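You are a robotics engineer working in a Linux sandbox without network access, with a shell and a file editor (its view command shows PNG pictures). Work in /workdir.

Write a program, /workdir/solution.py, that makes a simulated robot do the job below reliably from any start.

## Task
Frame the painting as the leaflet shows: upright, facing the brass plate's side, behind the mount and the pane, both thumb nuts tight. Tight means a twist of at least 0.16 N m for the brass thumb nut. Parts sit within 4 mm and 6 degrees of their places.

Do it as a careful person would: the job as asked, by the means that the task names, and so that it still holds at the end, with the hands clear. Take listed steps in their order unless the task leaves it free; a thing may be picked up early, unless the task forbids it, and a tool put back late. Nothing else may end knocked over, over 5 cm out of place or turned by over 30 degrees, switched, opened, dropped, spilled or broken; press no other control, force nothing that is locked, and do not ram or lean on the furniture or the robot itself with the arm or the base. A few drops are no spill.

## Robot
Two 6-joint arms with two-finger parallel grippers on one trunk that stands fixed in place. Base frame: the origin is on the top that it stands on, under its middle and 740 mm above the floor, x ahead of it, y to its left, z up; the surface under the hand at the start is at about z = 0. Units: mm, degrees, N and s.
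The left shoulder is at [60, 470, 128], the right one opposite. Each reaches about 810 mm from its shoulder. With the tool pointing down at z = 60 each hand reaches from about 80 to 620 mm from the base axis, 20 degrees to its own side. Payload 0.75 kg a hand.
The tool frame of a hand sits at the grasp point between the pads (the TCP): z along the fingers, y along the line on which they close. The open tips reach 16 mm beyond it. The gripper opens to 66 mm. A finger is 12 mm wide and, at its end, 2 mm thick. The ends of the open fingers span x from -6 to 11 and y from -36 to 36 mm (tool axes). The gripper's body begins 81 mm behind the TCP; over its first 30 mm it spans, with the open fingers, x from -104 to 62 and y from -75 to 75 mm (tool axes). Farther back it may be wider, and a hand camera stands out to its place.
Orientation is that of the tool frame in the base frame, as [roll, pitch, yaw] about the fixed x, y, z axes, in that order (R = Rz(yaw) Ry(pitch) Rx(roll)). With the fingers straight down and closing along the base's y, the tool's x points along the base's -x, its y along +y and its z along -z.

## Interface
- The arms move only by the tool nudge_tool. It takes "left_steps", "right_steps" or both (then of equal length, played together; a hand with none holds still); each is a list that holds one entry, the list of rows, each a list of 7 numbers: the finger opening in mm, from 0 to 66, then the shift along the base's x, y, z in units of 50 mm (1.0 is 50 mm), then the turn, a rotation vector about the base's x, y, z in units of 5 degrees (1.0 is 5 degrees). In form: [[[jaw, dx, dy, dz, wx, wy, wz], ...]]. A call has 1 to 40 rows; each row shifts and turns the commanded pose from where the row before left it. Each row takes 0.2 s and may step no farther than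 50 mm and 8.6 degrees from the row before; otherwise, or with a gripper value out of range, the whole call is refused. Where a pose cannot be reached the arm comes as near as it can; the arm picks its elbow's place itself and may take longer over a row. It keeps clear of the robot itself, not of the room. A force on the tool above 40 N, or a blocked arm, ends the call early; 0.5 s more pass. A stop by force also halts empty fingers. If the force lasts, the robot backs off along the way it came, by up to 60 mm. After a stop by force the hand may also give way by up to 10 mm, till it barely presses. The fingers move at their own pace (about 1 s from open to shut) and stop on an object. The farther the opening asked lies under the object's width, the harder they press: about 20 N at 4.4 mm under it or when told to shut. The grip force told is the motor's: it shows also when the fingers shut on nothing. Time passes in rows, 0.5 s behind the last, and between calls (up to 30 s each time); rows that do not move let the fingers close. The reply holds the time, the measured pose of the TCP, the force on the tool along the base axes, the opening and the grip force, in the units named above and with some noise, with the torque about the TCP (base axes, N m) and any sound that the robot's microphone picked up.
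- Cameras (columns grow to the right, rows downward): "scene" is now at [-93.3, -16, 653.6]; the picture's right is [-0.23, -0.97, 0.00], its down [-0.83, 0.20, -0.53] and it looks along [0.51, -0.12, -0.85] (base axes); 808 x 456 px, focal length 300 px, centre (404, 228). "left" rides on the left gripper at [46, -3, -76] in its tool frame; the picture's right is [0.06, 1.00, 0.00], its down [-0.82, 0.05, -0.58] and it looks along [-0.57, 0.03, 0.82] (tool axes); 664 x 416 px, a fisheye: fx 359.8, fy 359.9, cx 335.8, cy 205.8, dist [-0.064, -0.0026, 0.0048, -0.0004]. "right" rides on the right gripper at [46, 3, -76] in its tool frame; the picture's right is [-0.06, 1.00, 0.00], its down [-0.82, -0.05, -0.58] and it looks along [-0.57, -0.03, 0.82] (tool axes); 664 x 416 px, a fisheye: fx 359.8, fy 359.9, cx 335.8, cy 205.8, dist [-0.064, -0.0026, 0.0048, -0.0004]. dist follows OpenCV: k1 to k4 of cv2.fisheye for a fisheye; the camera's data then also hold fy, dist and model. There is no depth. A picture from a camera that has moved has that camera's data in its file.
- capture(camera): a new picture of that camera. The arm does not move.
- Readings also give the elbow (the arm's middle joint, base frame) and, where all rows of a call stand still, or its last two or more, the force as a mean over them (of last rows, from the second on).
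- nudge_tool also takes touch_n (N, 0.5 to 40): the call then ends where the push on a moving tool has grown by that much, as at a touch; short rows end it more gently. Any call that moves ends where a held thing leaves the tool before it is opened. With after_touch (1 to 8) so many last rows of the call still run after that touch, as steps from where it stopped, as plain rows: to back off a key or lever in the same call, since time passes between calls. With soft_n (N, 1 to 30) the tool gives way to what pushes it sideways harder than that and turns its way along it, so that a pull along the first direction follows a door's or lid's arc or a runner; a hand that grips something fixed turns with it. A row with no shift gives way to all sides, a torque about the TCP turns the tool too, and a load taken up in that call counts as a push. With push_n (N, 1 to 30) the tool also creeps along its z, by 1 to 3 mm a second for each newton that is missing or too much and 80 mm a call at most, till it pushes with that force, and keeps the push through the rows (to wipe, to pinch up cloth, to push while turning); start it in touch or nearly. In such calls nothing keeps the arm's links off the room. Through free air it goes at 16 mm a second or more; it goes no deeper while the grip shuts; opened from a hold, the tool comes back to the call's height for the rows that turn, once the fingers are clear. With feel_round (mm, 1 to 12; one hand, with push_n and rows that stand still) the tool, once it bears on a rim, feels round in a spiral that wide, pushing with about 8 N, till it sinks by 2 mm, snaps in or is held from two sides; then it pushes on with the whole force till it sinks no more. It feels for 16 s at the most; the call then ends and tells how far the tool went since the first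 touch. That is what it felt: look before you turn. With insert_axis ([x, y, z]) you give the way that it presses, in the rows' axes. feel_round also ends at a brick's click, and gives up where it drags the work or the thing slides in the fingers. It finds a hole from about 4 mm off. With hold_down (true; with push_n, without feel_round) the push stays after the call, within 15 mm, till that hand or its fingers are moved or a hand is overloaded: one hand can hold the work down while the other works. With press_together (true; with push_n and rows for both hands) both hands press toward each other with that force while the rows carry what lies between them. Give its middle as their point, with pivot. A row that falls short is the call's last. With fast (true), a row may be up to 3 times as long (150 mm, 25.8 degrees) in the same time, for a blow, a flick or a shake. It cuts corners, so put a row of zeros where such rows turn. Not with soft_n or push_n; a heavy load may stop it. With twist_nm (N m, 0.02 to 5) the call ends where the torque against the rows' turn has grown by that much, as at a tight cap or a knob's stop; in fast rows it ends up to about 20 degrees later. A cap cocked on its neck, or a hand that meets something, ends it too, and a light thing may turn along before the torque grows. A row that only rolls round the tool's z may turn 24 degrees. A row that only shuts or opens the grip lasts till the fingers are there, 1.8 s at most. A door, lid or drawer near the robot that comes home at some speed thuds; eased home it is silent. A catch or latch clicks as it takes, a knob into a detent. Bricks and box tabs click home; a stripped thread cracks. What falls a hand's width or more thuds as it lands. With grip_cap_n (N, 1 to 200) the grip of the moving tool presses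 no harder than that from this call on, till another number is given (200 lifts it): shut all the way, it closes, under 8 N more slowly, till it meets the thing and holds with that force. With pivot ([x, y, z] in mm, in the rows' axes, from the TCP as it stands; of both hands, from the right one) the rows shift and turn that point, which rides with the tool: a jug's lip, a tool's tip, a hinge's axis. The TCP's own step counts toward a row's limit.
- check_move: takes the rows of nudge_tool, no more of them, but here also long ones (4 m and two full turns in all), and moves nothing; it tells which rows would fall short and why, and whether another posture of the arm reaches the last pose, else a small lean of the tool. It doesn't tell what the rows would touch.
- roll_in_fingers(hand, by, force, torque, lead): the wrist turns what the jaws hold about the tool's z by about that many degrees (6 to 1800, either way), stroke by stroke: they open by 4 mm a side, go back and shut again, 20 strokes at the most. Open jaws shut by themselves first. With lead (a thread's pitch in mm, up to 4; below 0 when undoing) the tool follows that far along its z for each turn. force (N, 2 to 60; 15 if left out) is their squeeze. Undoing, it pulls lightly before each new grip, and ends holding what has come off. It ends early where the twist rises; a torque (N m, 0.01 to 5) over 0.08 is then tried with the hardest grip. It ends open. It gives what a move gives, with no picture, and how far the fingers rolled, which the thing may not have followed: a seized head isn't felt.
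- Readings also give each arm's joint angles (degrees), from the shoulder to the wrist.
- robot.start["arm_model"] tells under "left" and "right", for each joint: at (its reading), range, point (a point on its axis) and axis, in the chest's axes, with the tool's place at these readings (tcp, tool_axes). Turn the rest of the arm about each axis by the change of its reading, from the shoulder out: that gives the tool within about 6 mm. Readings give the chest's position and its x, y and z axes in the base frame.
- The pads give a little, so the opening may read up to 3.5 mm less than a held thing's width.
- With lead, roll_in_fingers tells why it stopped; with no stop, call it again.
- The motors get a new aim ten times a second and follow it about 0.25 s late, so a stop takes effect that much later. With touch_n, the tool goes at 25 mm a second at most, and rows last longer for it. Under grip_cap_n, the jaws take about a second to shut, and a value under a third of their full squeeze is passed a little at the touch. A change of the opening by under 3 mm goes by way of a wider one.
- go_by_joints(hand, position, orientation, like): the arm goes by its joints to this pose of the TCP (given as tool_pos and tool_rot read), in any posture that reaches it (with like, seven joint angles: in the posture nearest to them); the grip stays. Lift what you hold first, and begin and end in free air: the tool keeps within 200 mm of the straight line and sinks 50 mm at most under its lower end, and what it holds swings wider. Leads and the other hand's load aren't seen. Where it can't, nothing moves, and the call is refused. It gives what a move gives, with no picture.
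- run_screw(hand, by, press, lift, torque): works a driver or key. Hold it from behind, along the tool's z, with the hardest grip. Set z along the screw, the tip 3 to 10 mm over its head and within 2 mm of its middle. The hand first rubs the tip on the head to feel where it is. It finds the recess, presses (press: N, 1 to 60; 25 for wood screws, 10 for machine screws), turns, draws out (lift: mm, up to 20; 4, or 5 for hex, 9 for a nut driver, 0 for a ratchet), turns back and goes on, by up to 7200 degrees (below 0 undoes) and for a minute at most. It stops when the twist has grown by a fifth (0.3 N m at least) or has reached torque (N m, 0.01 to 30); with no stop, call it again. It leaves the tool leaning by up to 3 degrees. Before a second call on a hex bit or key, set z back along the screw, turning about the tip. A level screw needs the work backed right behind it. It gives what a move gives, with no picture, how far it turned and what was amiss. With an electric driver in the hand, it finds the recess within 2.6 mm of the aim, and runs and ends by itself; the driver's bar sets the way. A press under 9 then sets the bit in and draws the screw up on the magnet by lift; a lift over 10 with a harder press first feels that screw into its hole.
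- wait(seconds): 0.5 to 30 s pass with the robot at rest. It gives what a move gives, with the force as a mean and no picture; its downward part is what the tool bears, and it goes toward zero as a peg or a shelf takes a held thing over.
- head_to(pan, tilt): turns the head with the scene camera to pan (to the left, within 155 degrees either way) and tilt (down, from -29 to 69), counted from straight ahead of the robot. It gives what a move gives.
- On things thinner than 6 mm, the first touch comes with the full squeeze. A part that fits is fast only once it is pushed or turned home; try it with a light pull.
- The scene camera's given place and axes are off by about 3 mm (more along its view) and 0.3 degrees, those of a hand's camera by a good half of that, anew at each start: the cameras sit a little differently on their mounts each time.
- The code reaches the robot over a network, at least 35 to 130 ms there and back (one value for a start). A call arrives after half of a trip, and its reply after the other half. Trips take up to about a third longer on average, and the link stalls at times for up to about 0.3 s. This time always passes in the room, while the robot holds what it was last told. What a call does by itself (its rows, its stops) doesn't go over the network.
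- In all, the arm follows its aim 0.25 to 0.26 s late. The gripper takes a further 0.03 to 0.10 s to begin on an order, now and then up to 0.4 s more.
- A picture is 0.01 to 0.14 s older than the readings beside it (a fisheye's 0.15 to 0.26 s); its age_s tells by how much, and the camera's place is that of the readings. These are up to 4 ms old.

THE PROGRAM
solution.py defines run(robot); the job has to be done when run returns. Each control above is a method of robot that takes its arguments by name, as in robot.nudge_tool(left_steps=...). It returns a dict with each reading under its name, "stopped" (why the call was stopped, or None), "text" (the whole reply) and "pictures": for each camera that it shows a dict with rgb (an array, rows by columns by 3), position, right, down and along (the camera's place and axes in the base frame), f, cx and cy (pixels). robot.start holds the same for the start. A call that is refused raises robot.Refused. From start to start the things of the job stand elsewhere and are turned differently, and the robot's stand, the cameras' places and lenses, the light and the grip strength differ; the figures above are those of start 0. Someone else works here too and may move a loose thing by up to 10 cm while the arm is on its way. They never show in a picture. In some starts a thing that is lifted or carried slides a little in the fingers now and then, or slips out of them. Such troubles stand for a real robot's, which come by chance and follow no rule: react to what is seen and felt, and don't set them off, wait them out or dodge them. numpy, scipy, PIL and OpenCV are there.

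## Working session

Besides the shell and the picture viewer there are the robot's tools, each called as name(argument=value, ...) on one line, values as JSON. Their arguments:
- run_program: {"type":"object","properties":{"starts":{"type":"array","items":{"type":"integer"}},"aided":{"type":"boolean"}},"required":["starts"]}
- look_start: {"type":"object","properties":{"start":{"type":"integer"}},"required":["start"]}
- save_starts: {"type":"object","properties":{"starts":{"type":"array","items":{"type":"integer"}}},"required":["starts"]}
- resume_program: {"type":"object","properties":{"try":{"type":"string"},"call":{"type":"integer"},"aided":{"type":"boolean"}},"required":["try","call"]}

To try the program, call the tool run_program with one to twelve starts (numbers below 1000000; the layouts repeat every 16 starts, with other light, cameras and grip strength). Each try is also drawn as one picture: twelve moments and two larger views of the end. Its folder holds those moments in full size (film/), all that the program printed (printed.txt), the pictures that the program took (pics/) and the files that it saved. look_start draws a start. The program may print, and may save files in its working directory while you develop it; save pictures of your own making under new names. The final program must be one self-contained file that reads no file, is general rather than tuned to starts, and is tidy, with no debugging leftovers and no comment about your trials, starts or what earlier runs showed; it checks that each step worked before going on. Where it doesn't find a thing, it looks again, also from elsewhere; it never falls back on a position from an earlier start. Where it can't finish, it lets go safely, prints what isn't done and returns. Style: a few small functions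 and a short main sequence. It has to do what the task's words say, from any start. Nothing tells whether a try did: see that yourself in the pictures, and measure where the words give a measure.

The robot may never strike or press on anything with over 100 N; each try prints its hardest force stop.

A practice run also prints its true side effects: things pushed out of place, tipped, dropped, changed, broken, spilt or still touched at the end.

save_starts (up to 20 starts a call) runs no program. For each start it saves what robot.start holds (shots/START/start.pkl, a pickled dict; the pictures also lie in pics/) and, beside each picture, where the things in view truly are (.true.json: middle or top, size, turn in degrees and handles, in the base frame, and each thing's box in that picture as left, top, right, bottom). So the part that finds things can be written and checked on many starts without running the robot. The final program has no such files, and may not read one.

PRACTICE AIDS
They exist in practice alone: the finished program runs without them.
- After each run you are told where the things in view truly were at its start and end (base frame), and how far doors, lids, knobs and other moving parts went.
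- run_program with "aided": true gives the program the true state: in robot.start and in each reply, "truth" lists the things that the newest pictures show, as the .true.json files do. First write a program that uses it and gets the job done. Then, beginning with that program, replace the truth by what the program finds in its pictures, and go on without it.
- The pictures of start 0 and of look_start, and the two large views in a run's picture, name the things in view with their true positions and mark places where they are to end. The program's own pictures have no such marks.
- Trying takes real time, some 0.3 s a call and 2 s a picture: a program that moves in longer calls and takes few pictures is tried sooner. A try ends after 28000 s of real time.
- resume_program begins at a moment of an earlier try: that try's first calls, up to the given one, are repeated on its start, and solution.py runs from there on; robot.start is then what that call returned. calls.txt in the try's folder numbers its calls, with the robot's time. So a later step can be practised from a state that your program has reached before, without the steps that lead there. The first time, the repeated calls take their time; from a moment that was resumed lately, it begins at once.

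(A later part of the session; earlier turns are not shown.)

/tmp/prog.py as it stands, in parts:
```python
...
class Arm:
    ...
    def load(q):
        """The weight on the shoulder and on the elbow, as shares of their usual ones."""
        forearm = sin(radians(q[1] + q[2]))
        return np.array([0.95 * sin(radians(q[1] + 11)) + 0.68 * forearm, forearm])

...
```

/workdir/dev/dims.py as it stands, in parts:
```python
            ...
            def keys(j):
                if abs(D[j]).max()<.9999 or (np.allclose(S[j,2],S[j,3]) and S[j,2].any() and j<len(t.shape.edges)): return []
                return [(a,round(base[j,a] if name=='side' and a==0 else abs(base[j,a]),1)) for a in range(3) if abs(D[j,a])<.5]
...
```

```bash
cd /workdir && cat src/e_motion.py src/f_job.py dev/harness.py dev/off.py dev/tr.sh dev/show.py
```

```text
# ---------------------------------------------------------------- getting about

BACK_OFF = 55.0  # from this far behind a grip the hand looks at a thing and comes in


class Room:
    """The free space round an arm."""

    def __init__(self, world, arm, without=()):
        self.arm = arm
        things = world.known(without)
        self.loads = [(inverse(arm.pose()) @ thing.pose(), thing.shape.hull) for thing in things if thing.parent is arm]
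        self.points = np.vstack([apply(thing.pose(), thing.shape.skin) for thing in things if thing.parent is not arm]
                                + [apply(pose, skin(boxes, 45)) for pose, boxes in world.body(arm)
                                   if pose is not arm.shoulder])

    def clearance(self, q, opening=66):
        groups = self.arm.bulk(q, opening)
        tool = groups[-1][0]
        hand = Boxes(groups[2:] + [(tool @ pose, hull) for pose, hull in self.loads])
        near = self.points[norm(self.points - tool[:3, 3], axis=1) < 280]
        high = self.points[self.points[:, 2] > 120]
        return min(hand.distance(near), Boxes(groups[:2]).distance(high), hand.lowest() + 8)


def raised(arm, q, height, pull):
    """The joints with the tool lifted to the height, drawn in by the pull and as much more as it takes."""
    pose = arm.pose(q)
    pose[2, 3] = max(pose[2, 3], height)
    outward = turn("z", q[0])[:3, 0]
    pull = np.clip((apply(pose, (0, 0, -HAND)) - arm.shoulder[:3, 3]) @ outward - 190, 0, pull)
    for more in range(0, 300, 10):
        q = arm.solve(shift(*-(pull + more) * outward) @ pose)
        if q[2] > JOINT_LOW[2]:
            break
    return np.clip(q, JOINT_LOW, JOINT_HIGH)


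def travel(world, arm, pose):
    """Go to the pose through free air, over whatever stands in the way."""
    arm.regain_step()
    room, start, goal = Room(world, arm), arm.joints(), arm.solve(pose)
    if leeway(goal) < -4:
        raise Trouble(f"the {arm.name} arm does not reach")
    opening = max(arm.jaw, arm.opening())
    ends = [(arm.pose(q)[:3, 3], 0.7 * room.clearance(q, opening)) for q in (start, goal)]

    def shortfall(way):
        steps = [q for a, b in zip([start] + way, way) for q in np.linspace(a, b, 2 + int(abs(b - a).max() / 3))]
        return max(min([32] + [free + 0.2 * norm(arm.pose(q)[:3, 3] - at) for at, free in ends])
                   - room.clearance(q, opening) for q in steps)

    def over(height, pull):
        return [raised(arm, q, height - drop, pull * (drop == 0))
                for q, drop in ((start, 140), (start, 70), (start, 0), (goal, 0), (goal, 70), (goal, 140))]

    options = []
    for height, pull in ((0, 0), (180, 0), (250, 0), (310, 0), (310, 100), (360, 0), (360, 130), (330, 300)):
        way = over(height, pull) + [goal]
        options.append((shortfall(way), way))
        if options[-1][0] <= 0:
            break
    worst, way = min(options, key=lambda option: option[0])
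    if worst > 18:
        raise Trouble(f"the {arm.name} arm has no free way")
    arm.drive(way)


def tuck(world, arm):
    """Put the arm where it is in nobody's way."""
    pose = arm.shoulder @ turn("z", 5 * arm.side) @ shift(200, 0, 175) @ DOWN
    if norm((pose - arm.pose())[:3, 3]) > 40:
        travel(world, arm, pose)


def clear_view(world):
    """Before anything is known: draw both arms up, in and aside."""
    for arm in world.arms:
        arm.regain_step()
        arm.jaw, q = 66, arm.joints()
        arm.drive([raised(arm, q, 290, 0), raised(arm, q, 305, 500)])
        tuck(world, arm)
    world.link.call("head_to", pan=0, tilt=55)


def go_and_face(world, arm, target, stances):
    """Point the hand's camera at the target from the first stance that is free and within reach."""
    room = Room(world, arm)
    for stance in stances:
        pose = arm.viewpoint(target, *stance)
        q = arm.solve(pose)
        if leeway(q) > 3 and room.clearance(q) > 45:
            arm.jaw = 66
            travel(world, arm, pose)
            return True
    return False


def calibrate(world, arm):
    """Learn the errors of an arm and its camera from its fingers and from views of the plinth."""
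    seen = 0
    for number, (tilt, roll) in enumerate(((10, 0), (35, -70), (5, 80), (45, 10), (20, 40), (20, -40))):
        stances = [(distance, tilt + more, roll) for distance in (290, 340) for more in (0, 10, 20, 30)]
        if seen == 4 or not go_and_face(world, arm, apply(world.plinth.pose(), (0, 0, 45)), stances):
            continue
        if number == 0:
            fingers = Thing("fingers", fingers_shape(arm.opening()), world.belief)
            fingers.put(arm.pose(), (0.4, 0.3, 0.7, 0.3, 0.3, 0.3), arm, arm.pose())
            world.observe(View(world.link.picture(arm.name), arm), fingers)
        view = arm.view()
        fit = world.fit(view, world.plinth)
        if fit.quality > 0.6:
            world.accept(view, world.plinth, fit)
            seen += 1
    if seen < 3:
        raise Trouble(f"the {arm.name} hand's camera does not find the plinth")


# ---------------------------------------------------------------- choosing an arm and a grip

class Planner:
    """Chooses how a thing is to be taken, and a place to set it down if one grip does not serve."""

    def __init__(self, world, thing):
        self.world, self.thing = world, thing
        self.rooms = {arm: Room(world, arm, [thing]) for arm in world.arms}
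        self.ways = list(product(world.arms, thing.shape.grips))

    def cost(self, arm, grip, pose, rise=35, back=BACK_OFF, with_room=True):
        """The cost of holding the thing at the pose, of lifting it from there and of backing off."""
        tool = pose @ grip.pose
        joints = []
        for place in (shift(z=rise) @ tool, tool, tool @ shift(z=-back)):
            joints.append(arm.solve(place))
            if leeway(joints[-1]) < 1:
                return np.inf
        free = min(self.rooms[arm].clearance(q, grip.opening) for q in joints) if with_room else 30
        return 5 / (min(map(leeway, joints)) + 2) + (10 / free) ** 2 if free > 1.5 else np.inf

    def costs(self, poses, *moves):
        found = [(grip.cost / 2 + self.cost(arm, grip, pose, *moves), arm, grip, number)
                 for arm, grip in self.ways for number, pose in enumerate(poses)]
        return sorted((item for item in found if item[0] < np.inf), key=lambda item: item[0])

    def free_places(self):
        """Poses on the table where the thing would stand well clear of all else."""
        points = np.vstack([room.points for room in self.rooms.values()])[::3] * (1, 1, 0)
        spots = grid(range(130, 460, 40), range(-340, 261, 40))
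        poses = [shift(x, y) @ turn("z", yaw) for x, y in spots for yaw in range(0, 360, 30)
                 if norm(points[:, :2] - (x, y), axis=1).min() > 55]
        return [pose for pose in poses if Boxes([(pose, self.thing.shape.hull)]).distance(points) > 35]

    def choose(self, seat):
        """Returns the cost, the arm, the grip, and either the number of the seat's pose or a pose on the table."""
        low = min(seat.entry, 30)
        takes = self.costs([self.thing.pose()])
        gives = self.costs([shift(z=low) @ pose for pose in seat.poses()], seat.hover - low, 15)
        plans = [(a + b, arm, grip, number) for a, arm, grip, _ in takes for b, other_arm, other_grip, number in gives
                 if arm is other_arm and grip is other_grip]
        if takes and gives and min([plan[0] for plan in plans], default=np.inf) > takes[0][0] + gives[0][0] + 4:
            plans += self.by_way_of_the_table(takes, gives)
        if not plans:
            raise Trouble(f"no arm can bring the {self.thing.name} to its place")
        return min(plans, key=lambda plan: plan[0])

    def by_way_of_the_table(self, takes, gives):
        def plan(place, with_room):
            first, second = [min(((cost + grip.cost / 2 + self.cost(arm, grip, place, with_room=with_room), arm, grip)
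                                  for cost, arm, grip, _ in ends[:6]), key=lambda item: item[0])
                             for ends in (takes, gives)]
            return 2.5 + first[0] + second[0], first[1], first[2], place

        rough = sorted((plan(place, False) for place in self.free_places()), key=lambda item: item[0])
        return [item for item in (plan(item[3], True) for item in rough[:25]) if item[0] < np.inf]


# ---------------------------------------------------------------- handling a part

SLIDE = (4, 0.1, 4, 0.2, 5, 0.2)  # how a part may slide between the pads, in tool axes
CREEP = (0.25, 0.05, 0.25, 0.15, 0.3, 0.15)
SHOVE = (12, 12, 0, 0, 0, 15)


class Seat:
    """A place in the frame, the parts that may fill it, and how far above it they enter their guides."""

    def __init__(self, world, name, parts, place, entry, turns=(0,)):
        self.world, self.name, self.parts, self.entry = world, name, parts, entry
        self.places = [place @ turn("z", angle) for angle in turns]
        self.hover = entry + min(22, entry + 3)
        self.part = None

    def poses(self):
        return [self.world.plinth.pose() @ place for place in self.places]


def in_hand(thing, sigma):
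    return spread(thing.pose(), sigma, thing.parent.pose() @ shift(*PAD))


def tool_for(thing, pose):
    """The tool's pose at which the held thing has the pose."""
    return pose @ inverse(thing.pose()) @ thing.parent.pose()


def tips_of(thing):
    return apply(inverse(thing.parent.pose()) @ thing.pose(), thing.shape.tips)


def inspect(world, arm, thing, grip):
    """Look at the thing from just behind the grip."""
    arm.jaw = 66
    travel(world, arm, thing.pose() @ grip.pose @ shift(z=-BACK_OFF))
    if not world.look(arm, thing, spread(thing.pose(), SHOVE)):
        raise Trouble(f"the {thing.name} is not where it was")


def pick(world, arm, thing, grip):
    arm.jaw = grip.opening
    arm.glide(thing.pose() @ grip.pose @ shift(z=-34), 10)
    if not world.look(arm, thing, spread(thing.pose(), SHOVE)):
        raise Trouble(f"the {thing.name} is not where it was")
    arm.glide(thing.pose() @ grip.pose @ shift(z=-2))
    arm.settle(thing.pose() @ grip.pose, [PAD], 0.8)
    arm.set_jaw(0)
    x, _, z, _, pitch, _ = untwist(inverse(arm.pose()) @ thing.pose() @ grip.pose)
    held = arm.pose() @ twist((x, 0, z, 0, pitch, 0)) @ inverse(grip.pose)
    thing.put(held, (0.8, 0.4, 0.8, 0.7, 1, 0.7), arm, arm.pose() @ shift(*PAD))
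    check_hold(thing, grip)
    arm.glide(shift(z=35) @ arm.pose())
    watch(world, thing, grip, [arm])


def check_hold(thing, grip):
    if not max(grip.width - 4.5, 0.4) < thing.parent.opening() < grip.width + 2:
        raise Trouble(f"the fingers do not hold the {thing.name}")


def watch(world, thing, grip, cameras):
    """See how the thing lies in the fingers."""
    check_hold(thing, grip)
    world.belief.blur(thing.part, in_hand(thing, CREEP))
    return [world.look(camera, thing, in_hand(thing, SLIDE)) for camera in cameras]


def let_go(world, thing, opening, sigma, parent=None, pose=None):
    arm = thing.parent
    thing.put(thing.pose() if pose is None else pose, sigma, parent)
    arm.set_jaw(opening)
    arm.glide(arm.pose() @ shift(z=-42), 8)


def put_down(world, thing, grip, place):
    arm = thing.parent
    travel(world, arm, tool_for(thing, shift(z=35) @ place))
    watch(world, thing, grip, [arm, world.head])
    arm.glide(tool_for(thing, shift(z=6) @ place))
    arm.settle(tool_for(thing, shift(z=4) @ place), tips_of(thing), 1.5)
    arm.glide(tool_for(thing, shift(z=-1) @ level(thing.pose())), free=False)
    let_go(world, thing, grip.opening, (2, 2, 0.3, 0.1, 0.1, 3), pose=level(thing.pose()))


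def post_watcher(world, arm, seat):
    """Bring the other hand's camera to where it sees the part enter."""
    other, = [each for each in world.arms if each is not arm]
    target = apply(seat.poses()[0], (0, 0, 0)) * (1, 1, 0) + (0, 0, 120)
    x, y, _ = target - other.shoulder[:3, 3]
    facing = degrees(atan2(*world.plinth.pose()[1::-1, 0]) - atan2(y, x))
    stances = [(distance, tilt, 0, facing - other.side * aside)
               for distance in (230, 280, 340) for aside in (35, 50, 20, 65) for tilt in (45, 30)]
    return [other] if go_and_face(world, other, target, stances) else []


def line_up(world, thing, grip, pose, cameras):
    """Hold the thing at pose(), and see that it is there."""
    arm = thing.parent
    for _ in range(4):
        arm.settle(tool_for(thing, pose()), tips_of(thing))
        watch(world, thing, grip, cameras)
        if arm.correction(tool_for(thing, pose()), tips_of(thing))[0] < 1:
            return


def insert(world, thing, grip, seat, number):
    arm = thing.parent

    def above(height):
        return shift(z=height) @ seat.poses()[number]

    def height():
        return (apply(thing.pose(), thing.shape.tips) - apply(above(0), thing.shape.tips))[:, 2].max()

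    travel(world, arm, tool_for(thing, above(seat.hover)))
    cameras = [arm] + post_watcher(world, arm, seat)
    watch(world, thing, grip, cameras + [world.head])
    for _ in range(4):
        arm.glide(tool_for(thing, above(seat.entry + 6)))
        line_up(world, thing, grip, lambda: above(seat.entry + 4), cameras)
        if thing in world.nuts:
            return screw_on(world, thing, grip, seat, above, cameras)
        arm.drive([arm.correction(tool_for(thing, above(seat.entry - 4)), tips_of(thing))[1]], 3, free=False)
        arm.glide(tool_for(thing, above(seat.entry - 10)), 3, free=False)
        watch(world, thing, grip, cameras)
        if height() < seat.entry - 6:
            break
        arm.glide(shift(z=12) @ arm.pose(), free=False)
    else:
        raise Trouble(f"the {thing.name} does not enter")
    last = 11 if thing in world.sheets[1:] else 1
    for level_ in np.linspace(seat.entry - 10, last, 2 + int(seat.entry / 35))[1:]:
        arm.glide(tool_for(thing, above(level_)), free=False)
        world.belief.blur(world.plinth.part, np.diag(np.square(NUDGED)) / 10)
        watch(world, thing, grip, cameras[-1:])
    let_go(world, thing, 7 if thing in world.sheets else grip.opening, (0.7, 0.7, 0.3, 0.3, 0.3, 1.5), world.plinth, above(0))
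    for camera in cameras:
        world.look(camera, thing, spread(thing.pose(), (1, 1, 5, 1, 1, 4)))


def screw_on(world, thing, grip, seat, above, cameras):
    arm = thing.parent
    arm.drive([arm.correction(tool_for(thing, above(seat.entry - 5)), tips_of(thing))[1]], 3, free=False)
    watch(world, thing, grip, cameras)
    thing.put(above(seat.entry - 3), (0.5, 0.5, 3, 1, 1, 1), world.plinth)
    for _ in range(8):
        reply = world.link.call("roll_in_fingers", hand=arm.name, by=720, lead=1.0, torque=0.25)
        arm.lose_step()
        arm.jaw = arm.opening()
        for camera in cameras:
            world.look(camera, thing, spread(thing.pose(), (0.1, 0.1, 4, 0.1, 0.1, 0.1)))
        if reply["stopped"]:
            break
    arm.set_jaw(grip.opening)
    arm.glide(arm.pose() @ shift(z=-27), 8)


def fit_part(world, seat):
    for _ in range(4):
        loose = [part for part in seat.parts if part.known and part.parent is not world.plinth]
        (_, arm, grip, where), thing = min(((Planner(world, part).choose(seat), part) for part in loose),
                                           key=lambda item: item[0][0])
        inspect(world, arm, thing, grip)
        pick(world, arm, thing, grip)
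        if np.ndim(where):
            put_down(world, thing, grip, where)
        else:
            insert(world, thing, grip, seat, where)
        for each in world.arms:
            tuck(world, each)
        world.look(world.head, thing)
        if not np.ndim(where):
            return


def seats(world):
    """The leaflet's steps, in its order."""
    top = SILL + SIDE_HEIGHT
    ends = (("right", -1), ("left", 1))
    return ([Seat(world, f"{name} side", world.sides, shift(0, s * ROD_Y, SILL) @ turn("z", s * 90), ROD_TOP - SILL)
             for name, s in ends]
            + [Seat(world, sheet.name, [sheet], shift(groove * GROOVE_PITCH, 0, SILL), SIDE_HEIGHT)
               for sheet, groove in zip(world.sheets, (1, 0, -1))]
            + [Seat(world, "top rail", [world.rail], shift(z=top - LIP), ROD_TOP - top, (0, 180))]
            + [Seat(world, f"{name} thumb nut", world.nuts, shift(0, s * ROD_Y, 154), ROD_TOP - 154, range(0, 360, 60))
               for name, s in ends])


def run(robot):
    world = World(robot)
    clear_view(world)
    world.survey()
    for arm in world.arms:
        calibrate(world, arm)
        tuck(world, arm)
    for seat in seats(world):
        fit_part(world, seat)

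# ======== DEV HARNESS
import pickle as _pk, traceback as _tb, time as _time
_LOG = []; _W = []; _N = [0]
np.set_printoptions(suppress=True, linewidth=220, precision=2)
def _label(w, x):
    if x is None: return None
    return x.name if isinstance(x, Arm) else w.things.index(x)
def _state(w):
    return dict(mean=w.belief.mean.copy(), cov=w.belief.cov.copy(), given=w.head.given.copy(),
                reading={k: v for k, v in w.link.reading.items() if k not in ('pictures', 'arm_model')},
                things=[(None if t.place is None else t.place.copy(), _label(w, t.parent)) for t in w.things],
                arms=[(a.command.copy(), a.jaw, a.in_step, a.lag.copy()) for a in w.arms])
def _restore(w, s):
    w.belief.mean, w.belief.cov, w.head.given = s['mean'].copy(), s['cov'].copy(), s['given'].copy()
    for t, (p, par) in zip(w.things, s['things']):
        t.place = p; t.parent = None if par is None else w.things[par] if isinstance(par, int) else w.arms[par == 'right']
    for a, x in zip(w.arms, s['arms']): a.command, a.jaw, a.in_step, a.lag = x
_TXT = []
def note(*a):
    _TXT.append('%d ' % _N[0] + ' '.join(('%.2f' % x if isinstance(x, float) else str(x)) for x in a))
def _pp(T):
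    return '[%.1f %.1f %.1f | %.1f %.1f %.1f]' % (*T[:3, 3], *Rotation.from_matrix(T[:3, :3]).as_euler('xyz', degrees=True))
def _wrap(cls, name, after=None, before=None):
    old = getattr(cls, name) if cls else globals().get(name)
    if old is None: return
    def new(*a, **k):
        if before: before(*a, **k)
        r = old(*a, **k)
        if after: after(r, *a, **k)
        return r
    if cls: setattr(cls, name, new)
    else: globals()[name] = new
def _after_call(r, link, control, **k):
    _N[0] += 1
    slim = {a: b for a, b in r.items() if a != 'pictures'}
    slim['pictures'] = {c: {a: b for a, b in p.items() if a != 'rgb'} for c, p in (r.get('pictures') or {}).items()}
    _LOG.append((_N[0], control, k, slim, _state(_W[0]) if control != 'nudge_tool' else [(a.command.copy(), a.joints()) for a in _W[0].arms]))
    if control == 'capture': note('capture', k['camera'])
    elif control == 'nudge_tool':
        a = _W[0].arms['right_steps' in k]
        note('  move', a.name[0], len(k[a.name + '_steps'][0]), 't', r['t'], _pp(a.pose()), 'lag', a.joints() - a.command, 'w', a.opening(), 'F', r[a.name + '_force'],
             r['stopped'] or '', *[l for l in r['text'].split('\n') if any(x in l.lower() for x in ('sound', 'reach', 'heard', 'thud', 'click', 'crack', 'left the'))])
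    else: note(control, k, r['stopped'], r['text'][:400].split('\nt:')[0] if control not in ('head_to', 'go_by_joints') else '')
def _after_fit(f, w, view, thing, *a):
    if f.count: note("    fit" + "*" * len(a), thing.name, w.things.index(thing) if thing in w.things else '', 'q', float(f.quality), 'n', f.count, 'sh', float(f.share), 'd', untwist(inverse(f.guess) @ f.pose).round(1))
def _after_look(r, w, cam, focus, *a, **k):
    if not focus.known: return
    c = apply(focus.pose(), np.mean(focus.shape.hull[0], 0))
    T = [t for t in _LOG[-1][3].get('truth', []) if t['name'].split()[-1] == focus.name.split()[-1]]
    t = min(T, key=lambda t: norm(t['centre'] - c)) if T else None
    note('   =', r, _short(focus), 'mid', c.round(1), *(['TRUE', t['centre'], t['yaw'], t['tilt']] if t else []),
         *(['inhand', _pp(inverse(focus.parent.pose()) @ focus.pose())] if isinstance(focus.parent, Arm) else []))
def _short(x):
    if isinstance(x, Thing): return '%s%d' % (x.name, _W[0].things.index(x)) + (_pp(x.pose()) if x.known else '')
    if isinstance(x, Arm): return x.name
    if isinstance(x, Grip): return 'grip' + _pp(x.pose)
    if isinstance(x, np.ndarray) and x.shape == (4, 4): return _pp(x)
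    if isinstance(x, Fit): return 'q%.2f' % x.quality
    if isinstance(x, (tuple, list)): return '(' + ' '.join(map(_short, x)) + ')'
    if isinstance(x, (float, np.floating)): return '%.2f' % x
    if isinstance(x, (int, bool, str, np.bool_)) or x is None: return str(x)
    return ''
def _trace(cls, name):
    _wrap(cls, name, lambda r, *a, **k: note('<', name, _short(r), *[_short(x) for x in a if isinstance(x, Thing)]), lambda *a, **k: note('>', name, *map(_short, a)))
def _install():
    _wrap(World, '__init__', before=lambda w, r: _W.insert(0, w))
    _wrap(Link, 'call', _after_call)
    _wrap(World, 'fit', _after_fit)
    _trace(World, 'search'); _trace(Planner, 'choose')
    _wrap(World, 'look', _after_look)
    for n in _TRACED: _trace(None, n)
    Trouble.__init__ = lambda s, m: (Exception.__init__(s, m), note('TROUBLE', m))[0]
_TRACED = 'calibrate plan pick inspect insert put_down let_go tighten fit_part line_up screw_on check seated press_home recover find'.split()
_run = run
def run(robot):
    _install(); t0 = _time.process_time()
    try: _run(robot)
    except Exception: note(_tb.format_exc()); print(_tb.format_exc()[-300:])
    finally:
        if _W:
            for t in _W[0].things: note('END', _short(t))
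            _LOG.append((_N[0] + 1, 'end', {}, {}, _state(_W[0])))
        print('calls', _N[0], 'cpu %.0f' % (_time.process_time() - t0), 'troubles', sum('TROUBLE' in x for x in _TXT))
        _pk.dump(_LOG, open('log.pkl', 'wb')); open('trace.txt', 'w').write('\n'.join(_TXT) + '\n')
import sys,pickle,glob,json,time; sys.path[:0]=['/tmp','/workdir/dev']
import prog; from prog import *; from prog import _restore,_pp
from mont import mont
def truth(start):
    T=json.load(open(f'/workdir/shots/{start%16}/pics/000_scene.true.json'))['things']; return [(t['name'].split()[-1],tpose(t)) for t in T]
def tpose(t):
    n=t['name'].split()[-1]; x,y,_=t['centre']; P=shift(x,y,t['foot_top_z'][0])@turn('z',t['yaw']+(0 if n=='side' else 90))
    return P@shift({'side':4,'leaflet':-96.5}.get(n,0))
class Run:
    def __init__(s,name):
        s.dir=glob.glob(f'/workdir/runs/{name}')[0]; s.log={e[0]:e for e in pickle.load(open(s.dir+'/log.pkl','rb'))}
        s.startno=int(s.dir.split('start')[1].split('_')[0]); s.start=pickle.load(open('/workdir/shots/0/start.pkl','rb'))
        s.caps=[i for i,e in s.log.items() if e[1]=='capture']
        s.files=[f for f in sorted(glob.glob(s.dir+'/pics/*.png'),key=lambda f:int(f.split('/')[-1].split('_')[0])) if not f.split('/')[-1].startswith('000')][-len(s.caps):]
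    def pic(s,i):
        e=s.log[i]; p=dict(e[3]['pictures'][e[2]['camera']]); p['rgb']=cv2.imread(s.files[s.caps.index(i)])[...,::-1].copy(); return p
    def world(s,i):
        w=World(s); st=s.log[i][4]; _restore(w,st); w.link.reading=st['reading']
        w.link.picture=lambda c:s.pic(i); return w
    def view(s,i,w=None):
        if w is None: w=s.world(i)
        else: w.link.reading=s.log[i][4]['reading']; w.link.picture=lambda c:s.pic(i)
        c=s.log[i][2]['camera']; v=(w.head if c=='scene' else w.arms[c=='right']).view(); v.rgb=s.pic(i)['rgb']; return w,v
def draw(w,v,things=None,scale=2,box=None,gain=1.3,fits=()):
    im=cv2.resize(np.clip(v.rgb[...,::-1]*gain,0,255).astype(np.uint8),None,fx=scale,fy=scale,interpolation=cv2.INTER_CUBIC)
    F=[]
    for t in (w.known() if things is None else things):
        F.append(Fit(v,t.shape,inverse(v.camera.eye())@t.pose(),np.eye(6),w.screens(v,[t])))
    for f in F+list(fits):
        for u in f.edges(f.pose)[0]: cv2.circle(im,tuple(np.rint(((u+.5)*scale-.5)*16).astype(int).tolist()),12,(0,255,0) if f in F else (255,0,255),-1,cv2.LINE_AA,4)
    if box is not None: b=(np.maximum(box,0)*scale).astype(int); im=im[b[1]:b[3],b[0]:b[2]]
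    return im.copy()
def around(v,P,r): u=v.pixels(np.array(P,float)); return np.r_[u-r,u+r]
pp=_pp
#!/bin/bash
# tr.sh run from to [grep -v pattern]
awk -v a=$2 -v b=$3 '$1>=a && $1<=b' /workdir/runs/$1/trace.txt | grep -v "${4:-END}" | sed -E 's/ +/ /g; s/\[ /[/g; s/ \]/]/g' | cut -c1-${W:-200}
from off import *
# show.py run scale radius focus-index calls...
R=Run(sys.argv[1]); sc=float(sys.argv[2]); r=int(sys.argv[3]); k=int(sys.argv[4]); ims=[]
for i in map(int,sys.argv[5:]):
    w,v=R.view(i); t=w.things[k]
    nxt=[j for j in R.log if j>i and R.log[j][1]!='nudge_tool'][0]
    f=w.fit(v,t)
    box=around(v,apply(t.pose(),np.mean(t.shape.hull[0],0)),r) if r else None
    im=draw(w,v,[x for x in w.known() if x is not t and x is not w.leaflet],sc,box,1.5,[f])
    ims.append(im if v.camera is w.head else im[::-1,::-1].copy())
mont(ims,'../pics/a.png',max(1,min(len(ims),int(1400/ims[0].shape[1]))),labels=sys.argv[5:])
```

```bash
cd /workdir && ls runs/008_start6 && W=230 dev/tr.sh 008_start6 205 300 'fit\*\? \(plinth\|top rail\|side\|painting\|mount\)\|END' | head -120
```

```text
calls.txt
film
film.png
log.pkl
pics
printed.txt
solution.py
trace.txt
205 capture left
205 = True mount4[282.3 100.6 34.9 | -0.0 0.0 0.1] mid [282.3 100.7 85.9] TRUE [281.0, 100.0, 87.0] -90.00 0
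206 capture right
206 fit pane 5 q 0.74 n 32 sh 0.36 d [-0. 0. 0. 0. -0. 0.]
206 = True mount4[281.5 100.2 38.0 | -0.2 1.2 -0.4] mid [282.6 100.3 89.] TRUE [281.0, 100.0, 87.0] -90.00 0
206 < insert None mount4[281.5 100.2 38.0 | -0.2 1.2 -0.4]
207 move l 27 t 376.50 [260.3 487.7 302.0 | 179.8 -0.3 -174.9] lag [-0.13 1.09 0.23 0.1 -0.67 0.17] w 8.00 F [6.5, 0.6, 4.0] 
208 move r 35 t 384.10 [258.9 -488.2 303.1 | 179.9 -0.3 175.2] lag [0.02 1.41 0.35 -0.22 0.02 -0.38] w 65.90 F [2.0, 0.9, -5.1] 
209 capture scene
209 fit pane 5 q 0.76 n 68 sh 0.77 d [-0.1 0.1 0. -0. 0. 0.]
209 = True mount4[280.8 99.0 38.6 | -0.4 0.6 -0.6] mid [281.3 99.3 89.6] TRUE [281.0, 100.0, 87.0] -90.00 0
209 < fit_part None
209 > fit_part 
209 > choose 
209 < choose (1.66 left grip[-0.0 -3.5 101.0 | 180.0 0.0 90.0] 0)
209 > inspect left pane5[396.2 361.7 14.4 | 0.1 0.1 -2.8] grip[-0.0 -3.5 101.0 | 180.0 0.0 90.0]
210 move l 22 t 390.70 [397.0 356.5 171.3 | -180.0 0.0 87.2] lag [0.21 0.34 0.76 -0.1 -0.11 -0.12] w 65.90 F [-6.6, 2.6, -2.0] 
211 capture left
211 fit pane 5 q 0.58 n 40 sh 0.45 d [-0.1 -0. 0. -0. -0. -0.]
211 fit* pane 5 q 0.66 n 37 sh 0.42 d [0.3 12.5 -0. -0. 0. -0.4]
211 = True pane5[397.0 374.2 14.3 | 0.1 0.1 -3.2] mid [397.1 374.1 65.3] TRUE [395.0, 361.0, 65.0] -93.00 0
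211 < inspect None pane5[397.0 374.2 14.3 | 0.1 0.1 -3.2]
211 > pick left pane5[397.0 374.2 14.3 | 0.1 0.1 -3.2] grip[-0.0 -3.5 101.0 | 180.0 0.0 90.0]
212 move l 5 t 392.80 [398.2 370.1 149.8 | -179.9 -0.1 86.7] lag [-0.06 0.55 -0.12 -0.24 -0.03 0.05] w 23.70 F [3.6, 0.0, 4.4] 
213 capture left
213 fit pane 5 q 0.59 n 36 sh 0.41 d [-0.2 5.7 -0.1 -0. -0. -0.1]
213 fit* pane 5 q 0.63 n 30 sh 0.34 d [-0.2 25. -0.1 -0. 0. -0.]
213 = True pane5[398.2 399.2 14.3 | 0.1 0.1 -3.2] mid [398.3 399.1 65.3] TRUE [395.0, 361.0, 65.0] -93.00 0
214 move l 9 t 395.50 [398.5 394.8 118.2 | 179.8 -0.2 86.9] lag [-0.19 0.29 -0.03 -0.17 -0.21 -0.28] w 23.70 F [1.4, -0.1, 5.4] 
215 move l 3 t 396.70 [398.0 396.8 114.3 | -179.6 -0.5 86.8] lag [-0.05 0.37 0.13 -0.05 -0.23 -0.15] w 23.70 F [-1.9, 0.8, 0.7] 
216 move l 4 t 398.10 [398.7 395.5 117.2 | 179.7 -0.1 86.9] lag [-0.03 1.86 0.17 -0.06 -0.35 -0.28] w 23.70 F [10.0, -1.5, -0.3] 
217 move l 4 t 399.50 [397.9 395.7 115.4 | -179.7 -0.1 86.9] lag [-0.02 0.39 0.1 -0.08 -0.46 -0.26] w 23.70 F [-1.7, 0.1, 1.6] 
218 move l 3 t 401.10 [397.8 395.7 114.9 | -179.6 -0.1 86.9] lag [-0.01 0.47 0.11 -0.1 -0.44 -0.25] w 2.10 F [-0.2, -0.6, 1.7] 
219 move l 9 t 403.50 [397.4 395.9 148.6 | -179.5 -0.2 86.9] lag [-0.03 1.99 1.05 -0.02 -0.65 -0.28] w 2.10 F [-0.9, -0.8, -6.6] 
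220 capture left
220 fit pane 5 q 0.54 n 46 sh 0.52 d [0.2 -0.4 0.3 -0.3 -0.1 0.]
220 fit* pane 5 q 0.59 n 46 sh 0.52 d [0.2 -0.3 2.5 -0.3 -0.2 0.]
220 = True pane5[396.9 399.6 50.4 | -0.1 0.4 -3.1] mid [397.3 399.6 101.4] TRUE [394.0, 361.0, 99.0] -93.00 0 inhand [3.1 0.2 98.2 | 179.7 0.2 90.0]
220 < pick None pane5[396.9 399.6 50.4 | -0.1 0.4 -3.1]
220 > insert pane5[396.9 399.6 50.4 | -0.1 0.4 -3.1] grip[-0.0 -3.5 101.0 | 180.0 0.0 90.0] 0
221 move l 26 t 409.80 [271.2 99.0 259.3 | -179.8 -0.7 89.8] lag [0.13 2.35 0.26 0.22 -0.08 -0.16] w 2.10 F [8.1, -12.7, 6.7] 
222 move r 35 t 417.40 [160.8 -35.5 195.1 | 180.0 45.0 -129.6] lag [-0.28 0. -0.15 0.86 0.34 -1.02] w 65.90 F [0.4, -0.9, 2.7] 
223 capture left
223 fit pane 5 q 0.57 n 44 sh 0.50 d [-0.2 0.6 1.6 0.2 0.1 -0.1]
223 fit* pane 5 q 0.64 n 47 sh 0.53 d [-0.2 -0.3 3.2 -0.4 0.1 -0.1]
223 = True pane5[270.4 103.4 164.5 | -0.1 0.1 -0.2] mid [270.4 103.5 215.5] TRUE [269.0, 65.0, 209.0] -90.00 1 inhand [2.9 0.0 95.1 | 179.3 0.0 90.1]
224 capture right
224 fit pane 5 q 0.30 n 82 sh 0.93 d [0.1 -0.9 -4.3 0.8 0. -0.]
224 fit* pane 5 q 0.23 n 80 sh 0.91 d [-0.2 1.3 -1.5 1.3 0. -0.]
224 = False pane5[270.4 103.4 164.5 | -0.1 0.1 -0.2] mid [270.4 103.5 215.5] TRUE [269.0, 65.0, 209.0] -90.00 1 inhand [2.9 0.0 95.1 | 179.3 0.0 90.1]
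225 capture scene
225 fit pane 5 q 0.42 n 74 sh 0.84 d [-0.1 1.8 -0.2 0.4 0. 0.]
225 fit* pane 5 q 0.42 n 74 sh 0.84 d [-0.1 1.8 -0.1 0.5 0. 0.]
225 = True pane5[270.4 105.2 164.3 | 0.2 0.1 -0.2] mid [270.4 105. 215.3] TRUE [269.0, 65.0, 210.0] -90.00 1 inhand [4.7 -0.0 95.3 | 179.7 0.0 90.0]
226 move l 6 t 420.30 [271.7 95.4 239.5 | -179.9 -0.3 90.2] lag [0.09 0.42 0.43 0.2 -0.39 0.07] w 2.10 F [3.1, -3.8, 8.4] 
226 > line_up pane5[271.5 100.6 144.2 | -0.1 0.0 0.1] grip[-0.0 -3.5 101.0 | 180.0 0.0 90.0] (left right)
227 move l 3 t 421.50 [271.6 95.4 239.4 | -179.9 -0.3 90.2] lag [0.08 0.26 0.47 0.2 -0.42 0.06] w 2.10 F [-0.3, 1.8, 4.7] 
228 move l 3 t 422.70 [271.6 95.3 239.2 | -179.9 -0.3 90.2] lag [0.07 0.17 0.49 0.2 -0.45 0.05] w 2.10 F [2.5, -3.2, 8.3] 
229 move l 3 t 423.90 [271.6 95.3 239.0 | -179.8 -0.3 90.2] lag [0.11 0.12 0.48 0.11 -0.43 0.08] w 2.10 F [0.7, -1.3, 7.6] 
230 move l 3 t 425.10 [272.0 95.5 238.7 | 180.0 -0.4 90.2] lag [0.07 0.11 0.55 -0. -0.49 0.07] w 2.10 F [0.8, 0.2, 5.8] 
231 capture left
231 fit pane 5 q 0.49 n 43 sh 0.49 d [-0.3 -0. 0.3 -0.1 0. -0.1]
231 fit* pane 5 q 0.57 n 43 sh 0.49 d [-0.3 -0.2 5.5 -0.3 0. -0.1]
231 = True pane5[272.0 101.0 148.7 | -0.2 -0.0 0.0] mid [272. 101.2 199.7] TRUE [271.0, 60.0, 190.0] -90.00 2 inhand [4.9 -0.2 90.0 | 179.4 -0.0 90.2]
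232 capture right
232 fit pane 5 q 0.30 n 80 sh 0.91 d [-0. -1.7 -5.4 0.2 0.1 -0.]
232 fit* pane 5 q 0.31 n 80 sh 0.91 d [0. 0.6 -5.4 0.3 0. -0.]
232 = False pane5[272.0 101.0 148.7 | -0.2 -0.0 0.0] mid [272. 101.2 199.7] TRUE [271.0, 60.0, 190.0] -90.00 2 inhand [4.9 -0.2 90.0 | 179.4 -0.0 90.2]
233 move l 3 t 427.10 [272.6 95.3 234.4 | -179.8 -1.0 90.2] lag [0.07 -0.12 0.7 0.1 -0.49 0.08] w 2.10 F [-4.8, 8.2, -0.1] 
234 move l 3 t 428.30 [272.7 95.1 234.4 | -179.8 -1.0 90.2] lag [0.07 -0.17 0.63 0.3 -0.14 0.08] w 2.10 F [-3.4, 6.1, 3.2] 
235 move l 3 t 429.50 [272.7 94.5 234.3 | -179.8 -0.8 90.2] lag [0.08 -0.34 0.68 0.21 -0.34 0.07] w 2.10 F [-1.7, 3.8, 5.4] 
236 move l 3 t 430.70 [273.0 94.0 234.1 | -179.9 -0.7 90.2] lag [0.06 -0.42 0.68 0.25 -0.51 0.06] w 2.10 F [-1.2, 4.2, 6.4] 
237 move l 3 t 431.90 [273.2 94.2 231.2 | -179.6 -1.1 90.3] lag [0.13 -0.12 0.26 0.17 -0.44 0.02] w 2.10 F [2.5, -1.0, 9.5] 
238 move l 5 t 433.40 [271.6 95.0 233.9 | -179.5 -0.8 90.2] lag [0.1 2.25 0.37 -0.06 -0.34 0.06] w 2.10 F [7.7, -12.5, 5.9] 
239 move l 3 t 434.60 [272.2 95.3 234.0 | -179.7 -0.9 90.3] lag [0.09 2.25 0.34 -0. 0.01 -0.02] w 2.10 F [6.1, -9.1, 2.6] 
240 move l 5 t 436.20 [273.1 93.9 230.8 | -179.8 -0.8 90.3] lag [0.09 -0.32 0.68 0.04 -0.53 -0.02] w 2.10 F [-2.1, 4.2, 3.9] 
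241 capture left
241 fit pane 5 q 0.56 n 47 sh 0.53 d [0.1 -2.8 0.7 -2. -0.1 0.2]
241 fit* pane 5 q 0.55 n 46 sh 0.52 d [0.2 -6.4 1.8 -5.1 -0.1 0.1]
241 = True pane5[272.7 97.4 141.4 | -1.8 0.1 0.2] mid [272.8 99. 192.3] TRUE [272.0, 55.0, 187.0] -90.00 8 inhand [2.2 -0.1 89.4 | 177.4 0.1 90.1]
242 capture right
242 fit pane 5 q 0.29 n 79 sh 0.90 d [-0. 0.8 0. 0.3 -0. 0.]
242 fit* pane 5 q 0.35 n 78 sh 0.89 d [0. -8.7 1.3 2. -0. 0.]
242 = False pane5[272.7 97.4 141.4 | -1.8 0.1 0.2] mid [272.8 99. 192.3] TRUE [272.0, 55.0, 187.0] -90.00 8 inhand [2.2 -0.1 89.4 | 177.4 0.1 90.1]
243 move l 3 t 438.30 [273.8 94.7 229.4 | -179.0 -2.6 90.0] lag [0.12 -0.01 1.07 -0.01 -0.65 -0.08] w 2.10 F [-5.8, 12.5, -4.6] 
244 move l 5 t 439.90 [273.8 95.0 231.0 | -179.1 -2.6 90.0] lag [0.1 2.64 0.85 0.08 -0.42 -0.08] w 2.10 F [-0.3, -0.1, -6.9] 
245 move l 3 t 441.10 [273.4 95.4 235.2 | -179.3 -2.1 90.0] lag [0.13 2.19 0.78 -0.03 -0.46 -0.05] w 2.10 F [6.0, -9.4, 3.5] 
246 move l 5 t 442.70 [274.0 94.1 230.4 | -179.1 -2.5 90.0] lag [0.08 0.12 0.79 0.03 -0.56 -0.1] w 2.10 F [0.9, 0.7, 2.7] 
247 move l 4 t 444.10 [273.2 95.7 231.7 | -179.1 -2.5 90.0] lag [0.09 2.25 0.44 0.03 -0.49 -0.09] w 2.10 F [7.3, -12.9, 4.4] 
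248 move l 3 t 445.20 [273.1 95.8 231.9 | -179.1 -2.4 90.0] lag [0.11 2.15 0.54 -0.02 -0.27 -0.08] w 2.10 F [1.8, -3.3, -1.8] 
249 move l 3 t 446.40 [273.6 95.1 231.6 | -179.3 -2.2 90.0] lag [0.11 2.06 0.72 0.02 -0.55 -0.07] w 2.10 F [7.1, -13.1, 5.1] 
250 move l 3 t 447.60 [273.5 95.2 231.6 | -179.3 -2.2 90.0] lag [0.1 2.03 0.77 0.02 -0.56 0.22] w 2.10 F [6.8, -10.9, 4.4] 
251 capture left
251 fit pane 5 q 0.51 n 47 sh 0.53 d [0.2 -1.6 0.1 -1.1 -0.1 0.]
251 fit* pane 5 q 0.55 n 48 sh 0.55 d [0.3 -6.6 -0.6 -5.3 -0.1 0.1]
251 = True pane5[272.4 99.1 142.5 | -1.6 0.6 -0.1] mid [272.9 100.5 193.4] TRUE [271.0, 55.0, 189.0] -90.00 10 inhand [0.6 -0.0 89.2 | 176.3 0.1 90.1]
252 capture right
252 fit pane 5 q 0.33 n 79 sh 0.90 d [0. 1.1 0.6 1.7 0. -0.]
252 fit* pane 5 q 0.33 n 79 sh 0.90 d [0.1 1. 0.6 1.8 -0. -0.1]
252 = False pane5[272.4 99.2 142.5 | -1.6 0.6 -0.0] mid [272.9 100.6 193.4] TRUE [271.0, 55.0, 189.0] -90.00 10 inhand [0.6 -0.0 89.2 | 176.3 0.1 90.1]
253 move l 4 t 449.90 [273.6 95.3 229.8 | -178.7 -3.3 90.2] lag [0.11 -0.13 1.75 0.04 -1.18 0.01] w 2.10 F [-6.2, 11.8, -6.8] 
254 move l 5 t 451.50 [273.0 95.5 235.4 | -178.8 -3.0 90.0] lag [0.07 2.34 0.96 0. -0.5 -0.09] w 2.10 F [0.6, -1.7, -3.9] 
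255 move l 5 t 453.10 [274.1 94.0 230.2 | -178.6 -3.6 90.0] lag [0.05 0.23 0.82 -0.06 -0.5 -0.11] w 2.10 F [-2.2, 3.7, 2.7] 
256 move l 4 t 454.50 [273.7 94.6 232.0 | -178.7 -3.4 90.0] lag [0.05 2.27 0.9 -0.07 -0.52 -0.11] w 2.10 F [2.4, -5.3, -1.4] 
257 move l 3 t 455.70 [273.6 94.9 233.8 | -178.8 -3.2 90.2] lag [0.06 2.08 0.86 -0.09 -0.5 0.06] w 2.10 F [5.5, -9.1, 2.2] 
258 move l 4 t 457.10 [274.1 94.1 233.1 | -178.9 -3.1 90.2] lag [0.05 -0.01 0.85 -0.05 -0.72 -0.24] w 2.10 F [0.2, 0.9, 1.9] 
259 move l 3 t 458.20 [274.4 94.6 229.9 | -178.8 -3.6 90.1] lag [0.05 0.22 0.39 0.11 -0.74 -0.22] w 2.10 F [3.1, -4.0, 6.7] 
260 move l 4 t 459.60 [274.1 95.0 231.0 | -178.8 -3.5 90.1] lag [0.06 2.39 0.41 0.06 -0.68 -0.21] w 2.10 F [5.5, -10.1, 2.5] 
261 capture left
261 fit pane 5 q 0.51 n 46 sh 0.52 d [0.2 -0.4 -0.3 -0.4 -0.1 0.]
261 fit* pane 5 q 0.57 n 48 sh 0.55 d [0.3 -1.9 -0.1 -1.6 -0.1 0.]
261 = True pane5[272.5 99.2 142.1 | -1.8 1.0 0.2] mid [273.4 100.8 193.1] TRUE [272.0, 56.0, 188.0] -90.00 8 inhand [-1.3 0.2 89.0 | 174.7 0.2 90.0]
262 capture right
262 fit pane 5 q 0.31 n 79 sh 0.90 d [0. 1.4 0.5 1.9 0. 0.]
262 fit* pane 5 q 0.29 n 80 sh 0.91 d [-0. 1.2 -0.6 0.4 0. -0.]
262 = False pane5[272.5 99.2 142.1 | -1.8 1.0 0.2] mid [273.4 100.8 193.1] TRUE [272.0, 56.0, 188.0] -90.00 8 inhand [-1.3 0.2 89.0 | 174.7 0.2 90.0]
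262 < line_up None pane5[272.5 99.2 142.1 | -1.8 1.0 0.2]
263 move l 11 t 463.30 [273.4 96.0 224.8 | -179.7 -5.5 90.4] lag [0.34 -0.14 0.48 0.06 -0.47 0.02] w 2.10 F [-1.9, 8.1, 2.7] 
264 move l 5 t 464.90 [273.4 96.1 220.7 | -179.6 -5.6 90.4] lag [0.36 -0.14 -0.14 0.34 0.37 -0.25] w 2.10 F [1.4, 0.0, 11.9] 
265 capture left
```

View /workdir/start0/pics/000_scene.png

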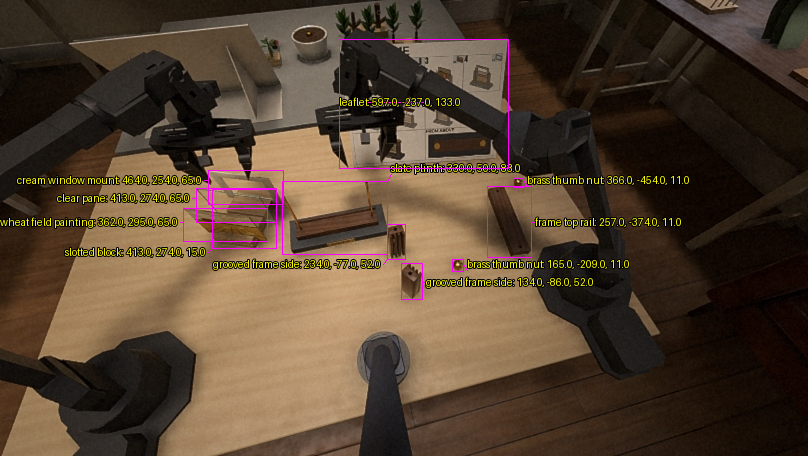

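```bash
cd /workdir && python3 -c "
import json
d=json.load(open('shots/0/pics/000_scene.true.json'))
print(d.keys())
for t in d['things']: print({k:v for k,v in t.items() if k!='box'})
for k in d:
    if k!='things': print(k,d[k])
"; cat dev/t_dry.py dev/t_survey.py; cat runs/008_start6/printed.txt | tail -20
```

```text
dict_keys(['time_s', 'things'])
{'name': 'grooved frame side', 'centre': [234.0, -77.0, 52.0], 'size': [25.0, 34.0, 104.0], 'yaw': 4.0, 'tilt': 0, 'foot_top_z': [0.0, 104.0]}
{'name': 'grooved frame side', 'centre': [134.0, -86.0, 52.0], 'size': [25.0, 34.0, 104.0], 'yaw': 125.0, 'tilt': 0, 'foot_top_z': [0.0, 104.0]}
{'name': 'wheat field painting', 'centre': [362.0, 295.0, 65.0], 'size': [152.0, 3.0, 102.0], 'yaw': -112.0, 'tilt': 0, 'foot_top_z': [14.0, 116.0]}
{'name': 'cream window mount', 'centre': [464.0, 254.0, 65.0], 'size': [152.0, 3.0, 102.0], 'yaw': -112.0, 'tilt': 0, 'foot_top_z': [14.0, 116.0]}
{'name': 'clear pane', 'centre': [413.0, 274.0, 65.0], 'size': [152.0, 3.0, 102.0], 'yaw': -112.0, 'tilt': 0, 'foot_top_z': [14.0, 116.0]}
{'name': 'frame top rail', 'centre': [257.0, -374.0, 11.0], 'size': [198.0, 44.0, 21.0], 'yaw': -5.0, 'tilt': 0, 'foot_top_z': [0.0, 21.0]}
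{'name': 'brass thumb nut', 'centre': [165.0, -209.0, 11.0], 'size': [24.0, 24.0, 21.0], 'yaw': -72.0, 'tilt': 0, 'foot_top_z': [0.0, 21.0]}
{'name': 'brass thumb nut', 'centre': [366.0, -454.0, 11.0], 'size': [24.0, 24.0, 21.0], 'yaw': 168.0, 'tilt': 0, 'foot_top_z': [0.0, 21.0]}
{'name': 'slotted block', 'centre': [413.0, 274.0, 15.0], 'size': [100.0, 150.0, 30.0], 'yaw': -112.0, 'tilt': 0, 'foot_top_z': [0.0, 30.0]}
{'name': 'slate plinth', 'centre': [330.0, 50.0, 83.0], 'size': [236.0, 86.0, 166.0], 'yaw': -90.0, 'tilt': 0, 'foot_top_z': [0.0, 166.0]}
{'name': 'leaflet', 'centre': [597.0, -237.0, 133.0], 'size': [420.0, 193.0, 265.0], 'yaw': -98.0, 'tilt': 0, 'foot_top_z': [0.0, 265.0]}
time_s 0.0
# dry run with ideal kinematics and no pictures: catches crashes and path trouble
from t_plan import *
import traceback
def dry(n):
    w=mk(n); S=pickle.load(open(f'/workdir/shots/{n}/start.pkl','rb')); N=[0,0]; worst=[]
    def call(control,**k):
        N[0]+=1
        for a in w.arms:
            if a.name+'_steps' in k:
                rows=np.array(k[a.name+'_steps'][0]); N[1]+=len(rows); assert norm(rows[:,1:4],axis=1).max()<=1 and norm(rows[:,4:],axis=1).max()*5<=8.6,rows
                setq(w,a,a.shoulder@links(a.command)[2]); w.link.reading[a.name+'_gripper_width']=a.jaw or W[0]
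        return dict(w.link.reading,stopped='x' if control=='roll_in_fingers' else None)
    w.link.call=call; w.look=lambda *a,**k:True; W=[0]
    for a in w.arms: a.lag*=0; a.command=a.joints()
    op=prog.pick
    def pk(world,arm,thing,grip): W[0]=grip.width; return op(world,arm,thing,grip)
    prog.pick=pk; ow=prog.post_watcher
    def pw(*a): r=ow(*a); worst.append(len(r)); return r
    prog.post_watcher=pw; t0=time.time()
    try:
        for seat in seats(w): fit_part(w,seat)
    except Trouble as e: print(seat.name,e,[f.name for f in traceback.extract_tb(e.__traceback__)][2:])
    prog.pick=op; prog.post_watcher=ow
    print(n,N,worst,'%.0fs'%(time.time()-t0),flush=True)
for n in map(int,sys.argv[1:]): dry(n)
from off import *
for n in sys.argv[1:]:
  for d in sorted(glob.glob('/workdir/runs/'+n),key=lambda d:int(d.split('start')[1])):
    R=Run(d.split('/')[-1]); w=R.world(R.caps[0]); Q={}
    old=w.search
    def s(v,t,*a,**k): r=old(v,t,*a,**k); Q[t]=r.quality if r else 0; return r
    w.search=s; t0=time.time(); w.survey(); out=[]
    for t in w.things:
        if t in w.sheets: continue
        if not t.known: out.append(t.name[-4:]+' MISSING'); continue
        D=min((untwist(inverse(T)@t.pose()) for k,T in truth(R.startno) if k==t.name.split()[-1]),key=lambda d:norm(d[:3]))
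        yaw=0 if 'nut' in t.name else (D[5]+90)%180-90 if 'rail' in t.name else D[5]
        out.append('%s %.2f %.0f/%.0f'%(t.name[-4:],Q[t],norm(D[:2]),yaw))
    print(R.startno,'%.0fs'%(time.time()-t0),' | '.join(out))
ution.py", line 858, in send
    raise Trouble(f"the {self.name} arm was stopped: {stopped}")
<run_path>.Trouble: the left arm was stopped: stopped in row 8 (left hand): the force on the tool passed its limit at 43 N (the readings are from after the stop); the commanded pose is now the measured one

calls 301 cpu 44 troubles 1
```

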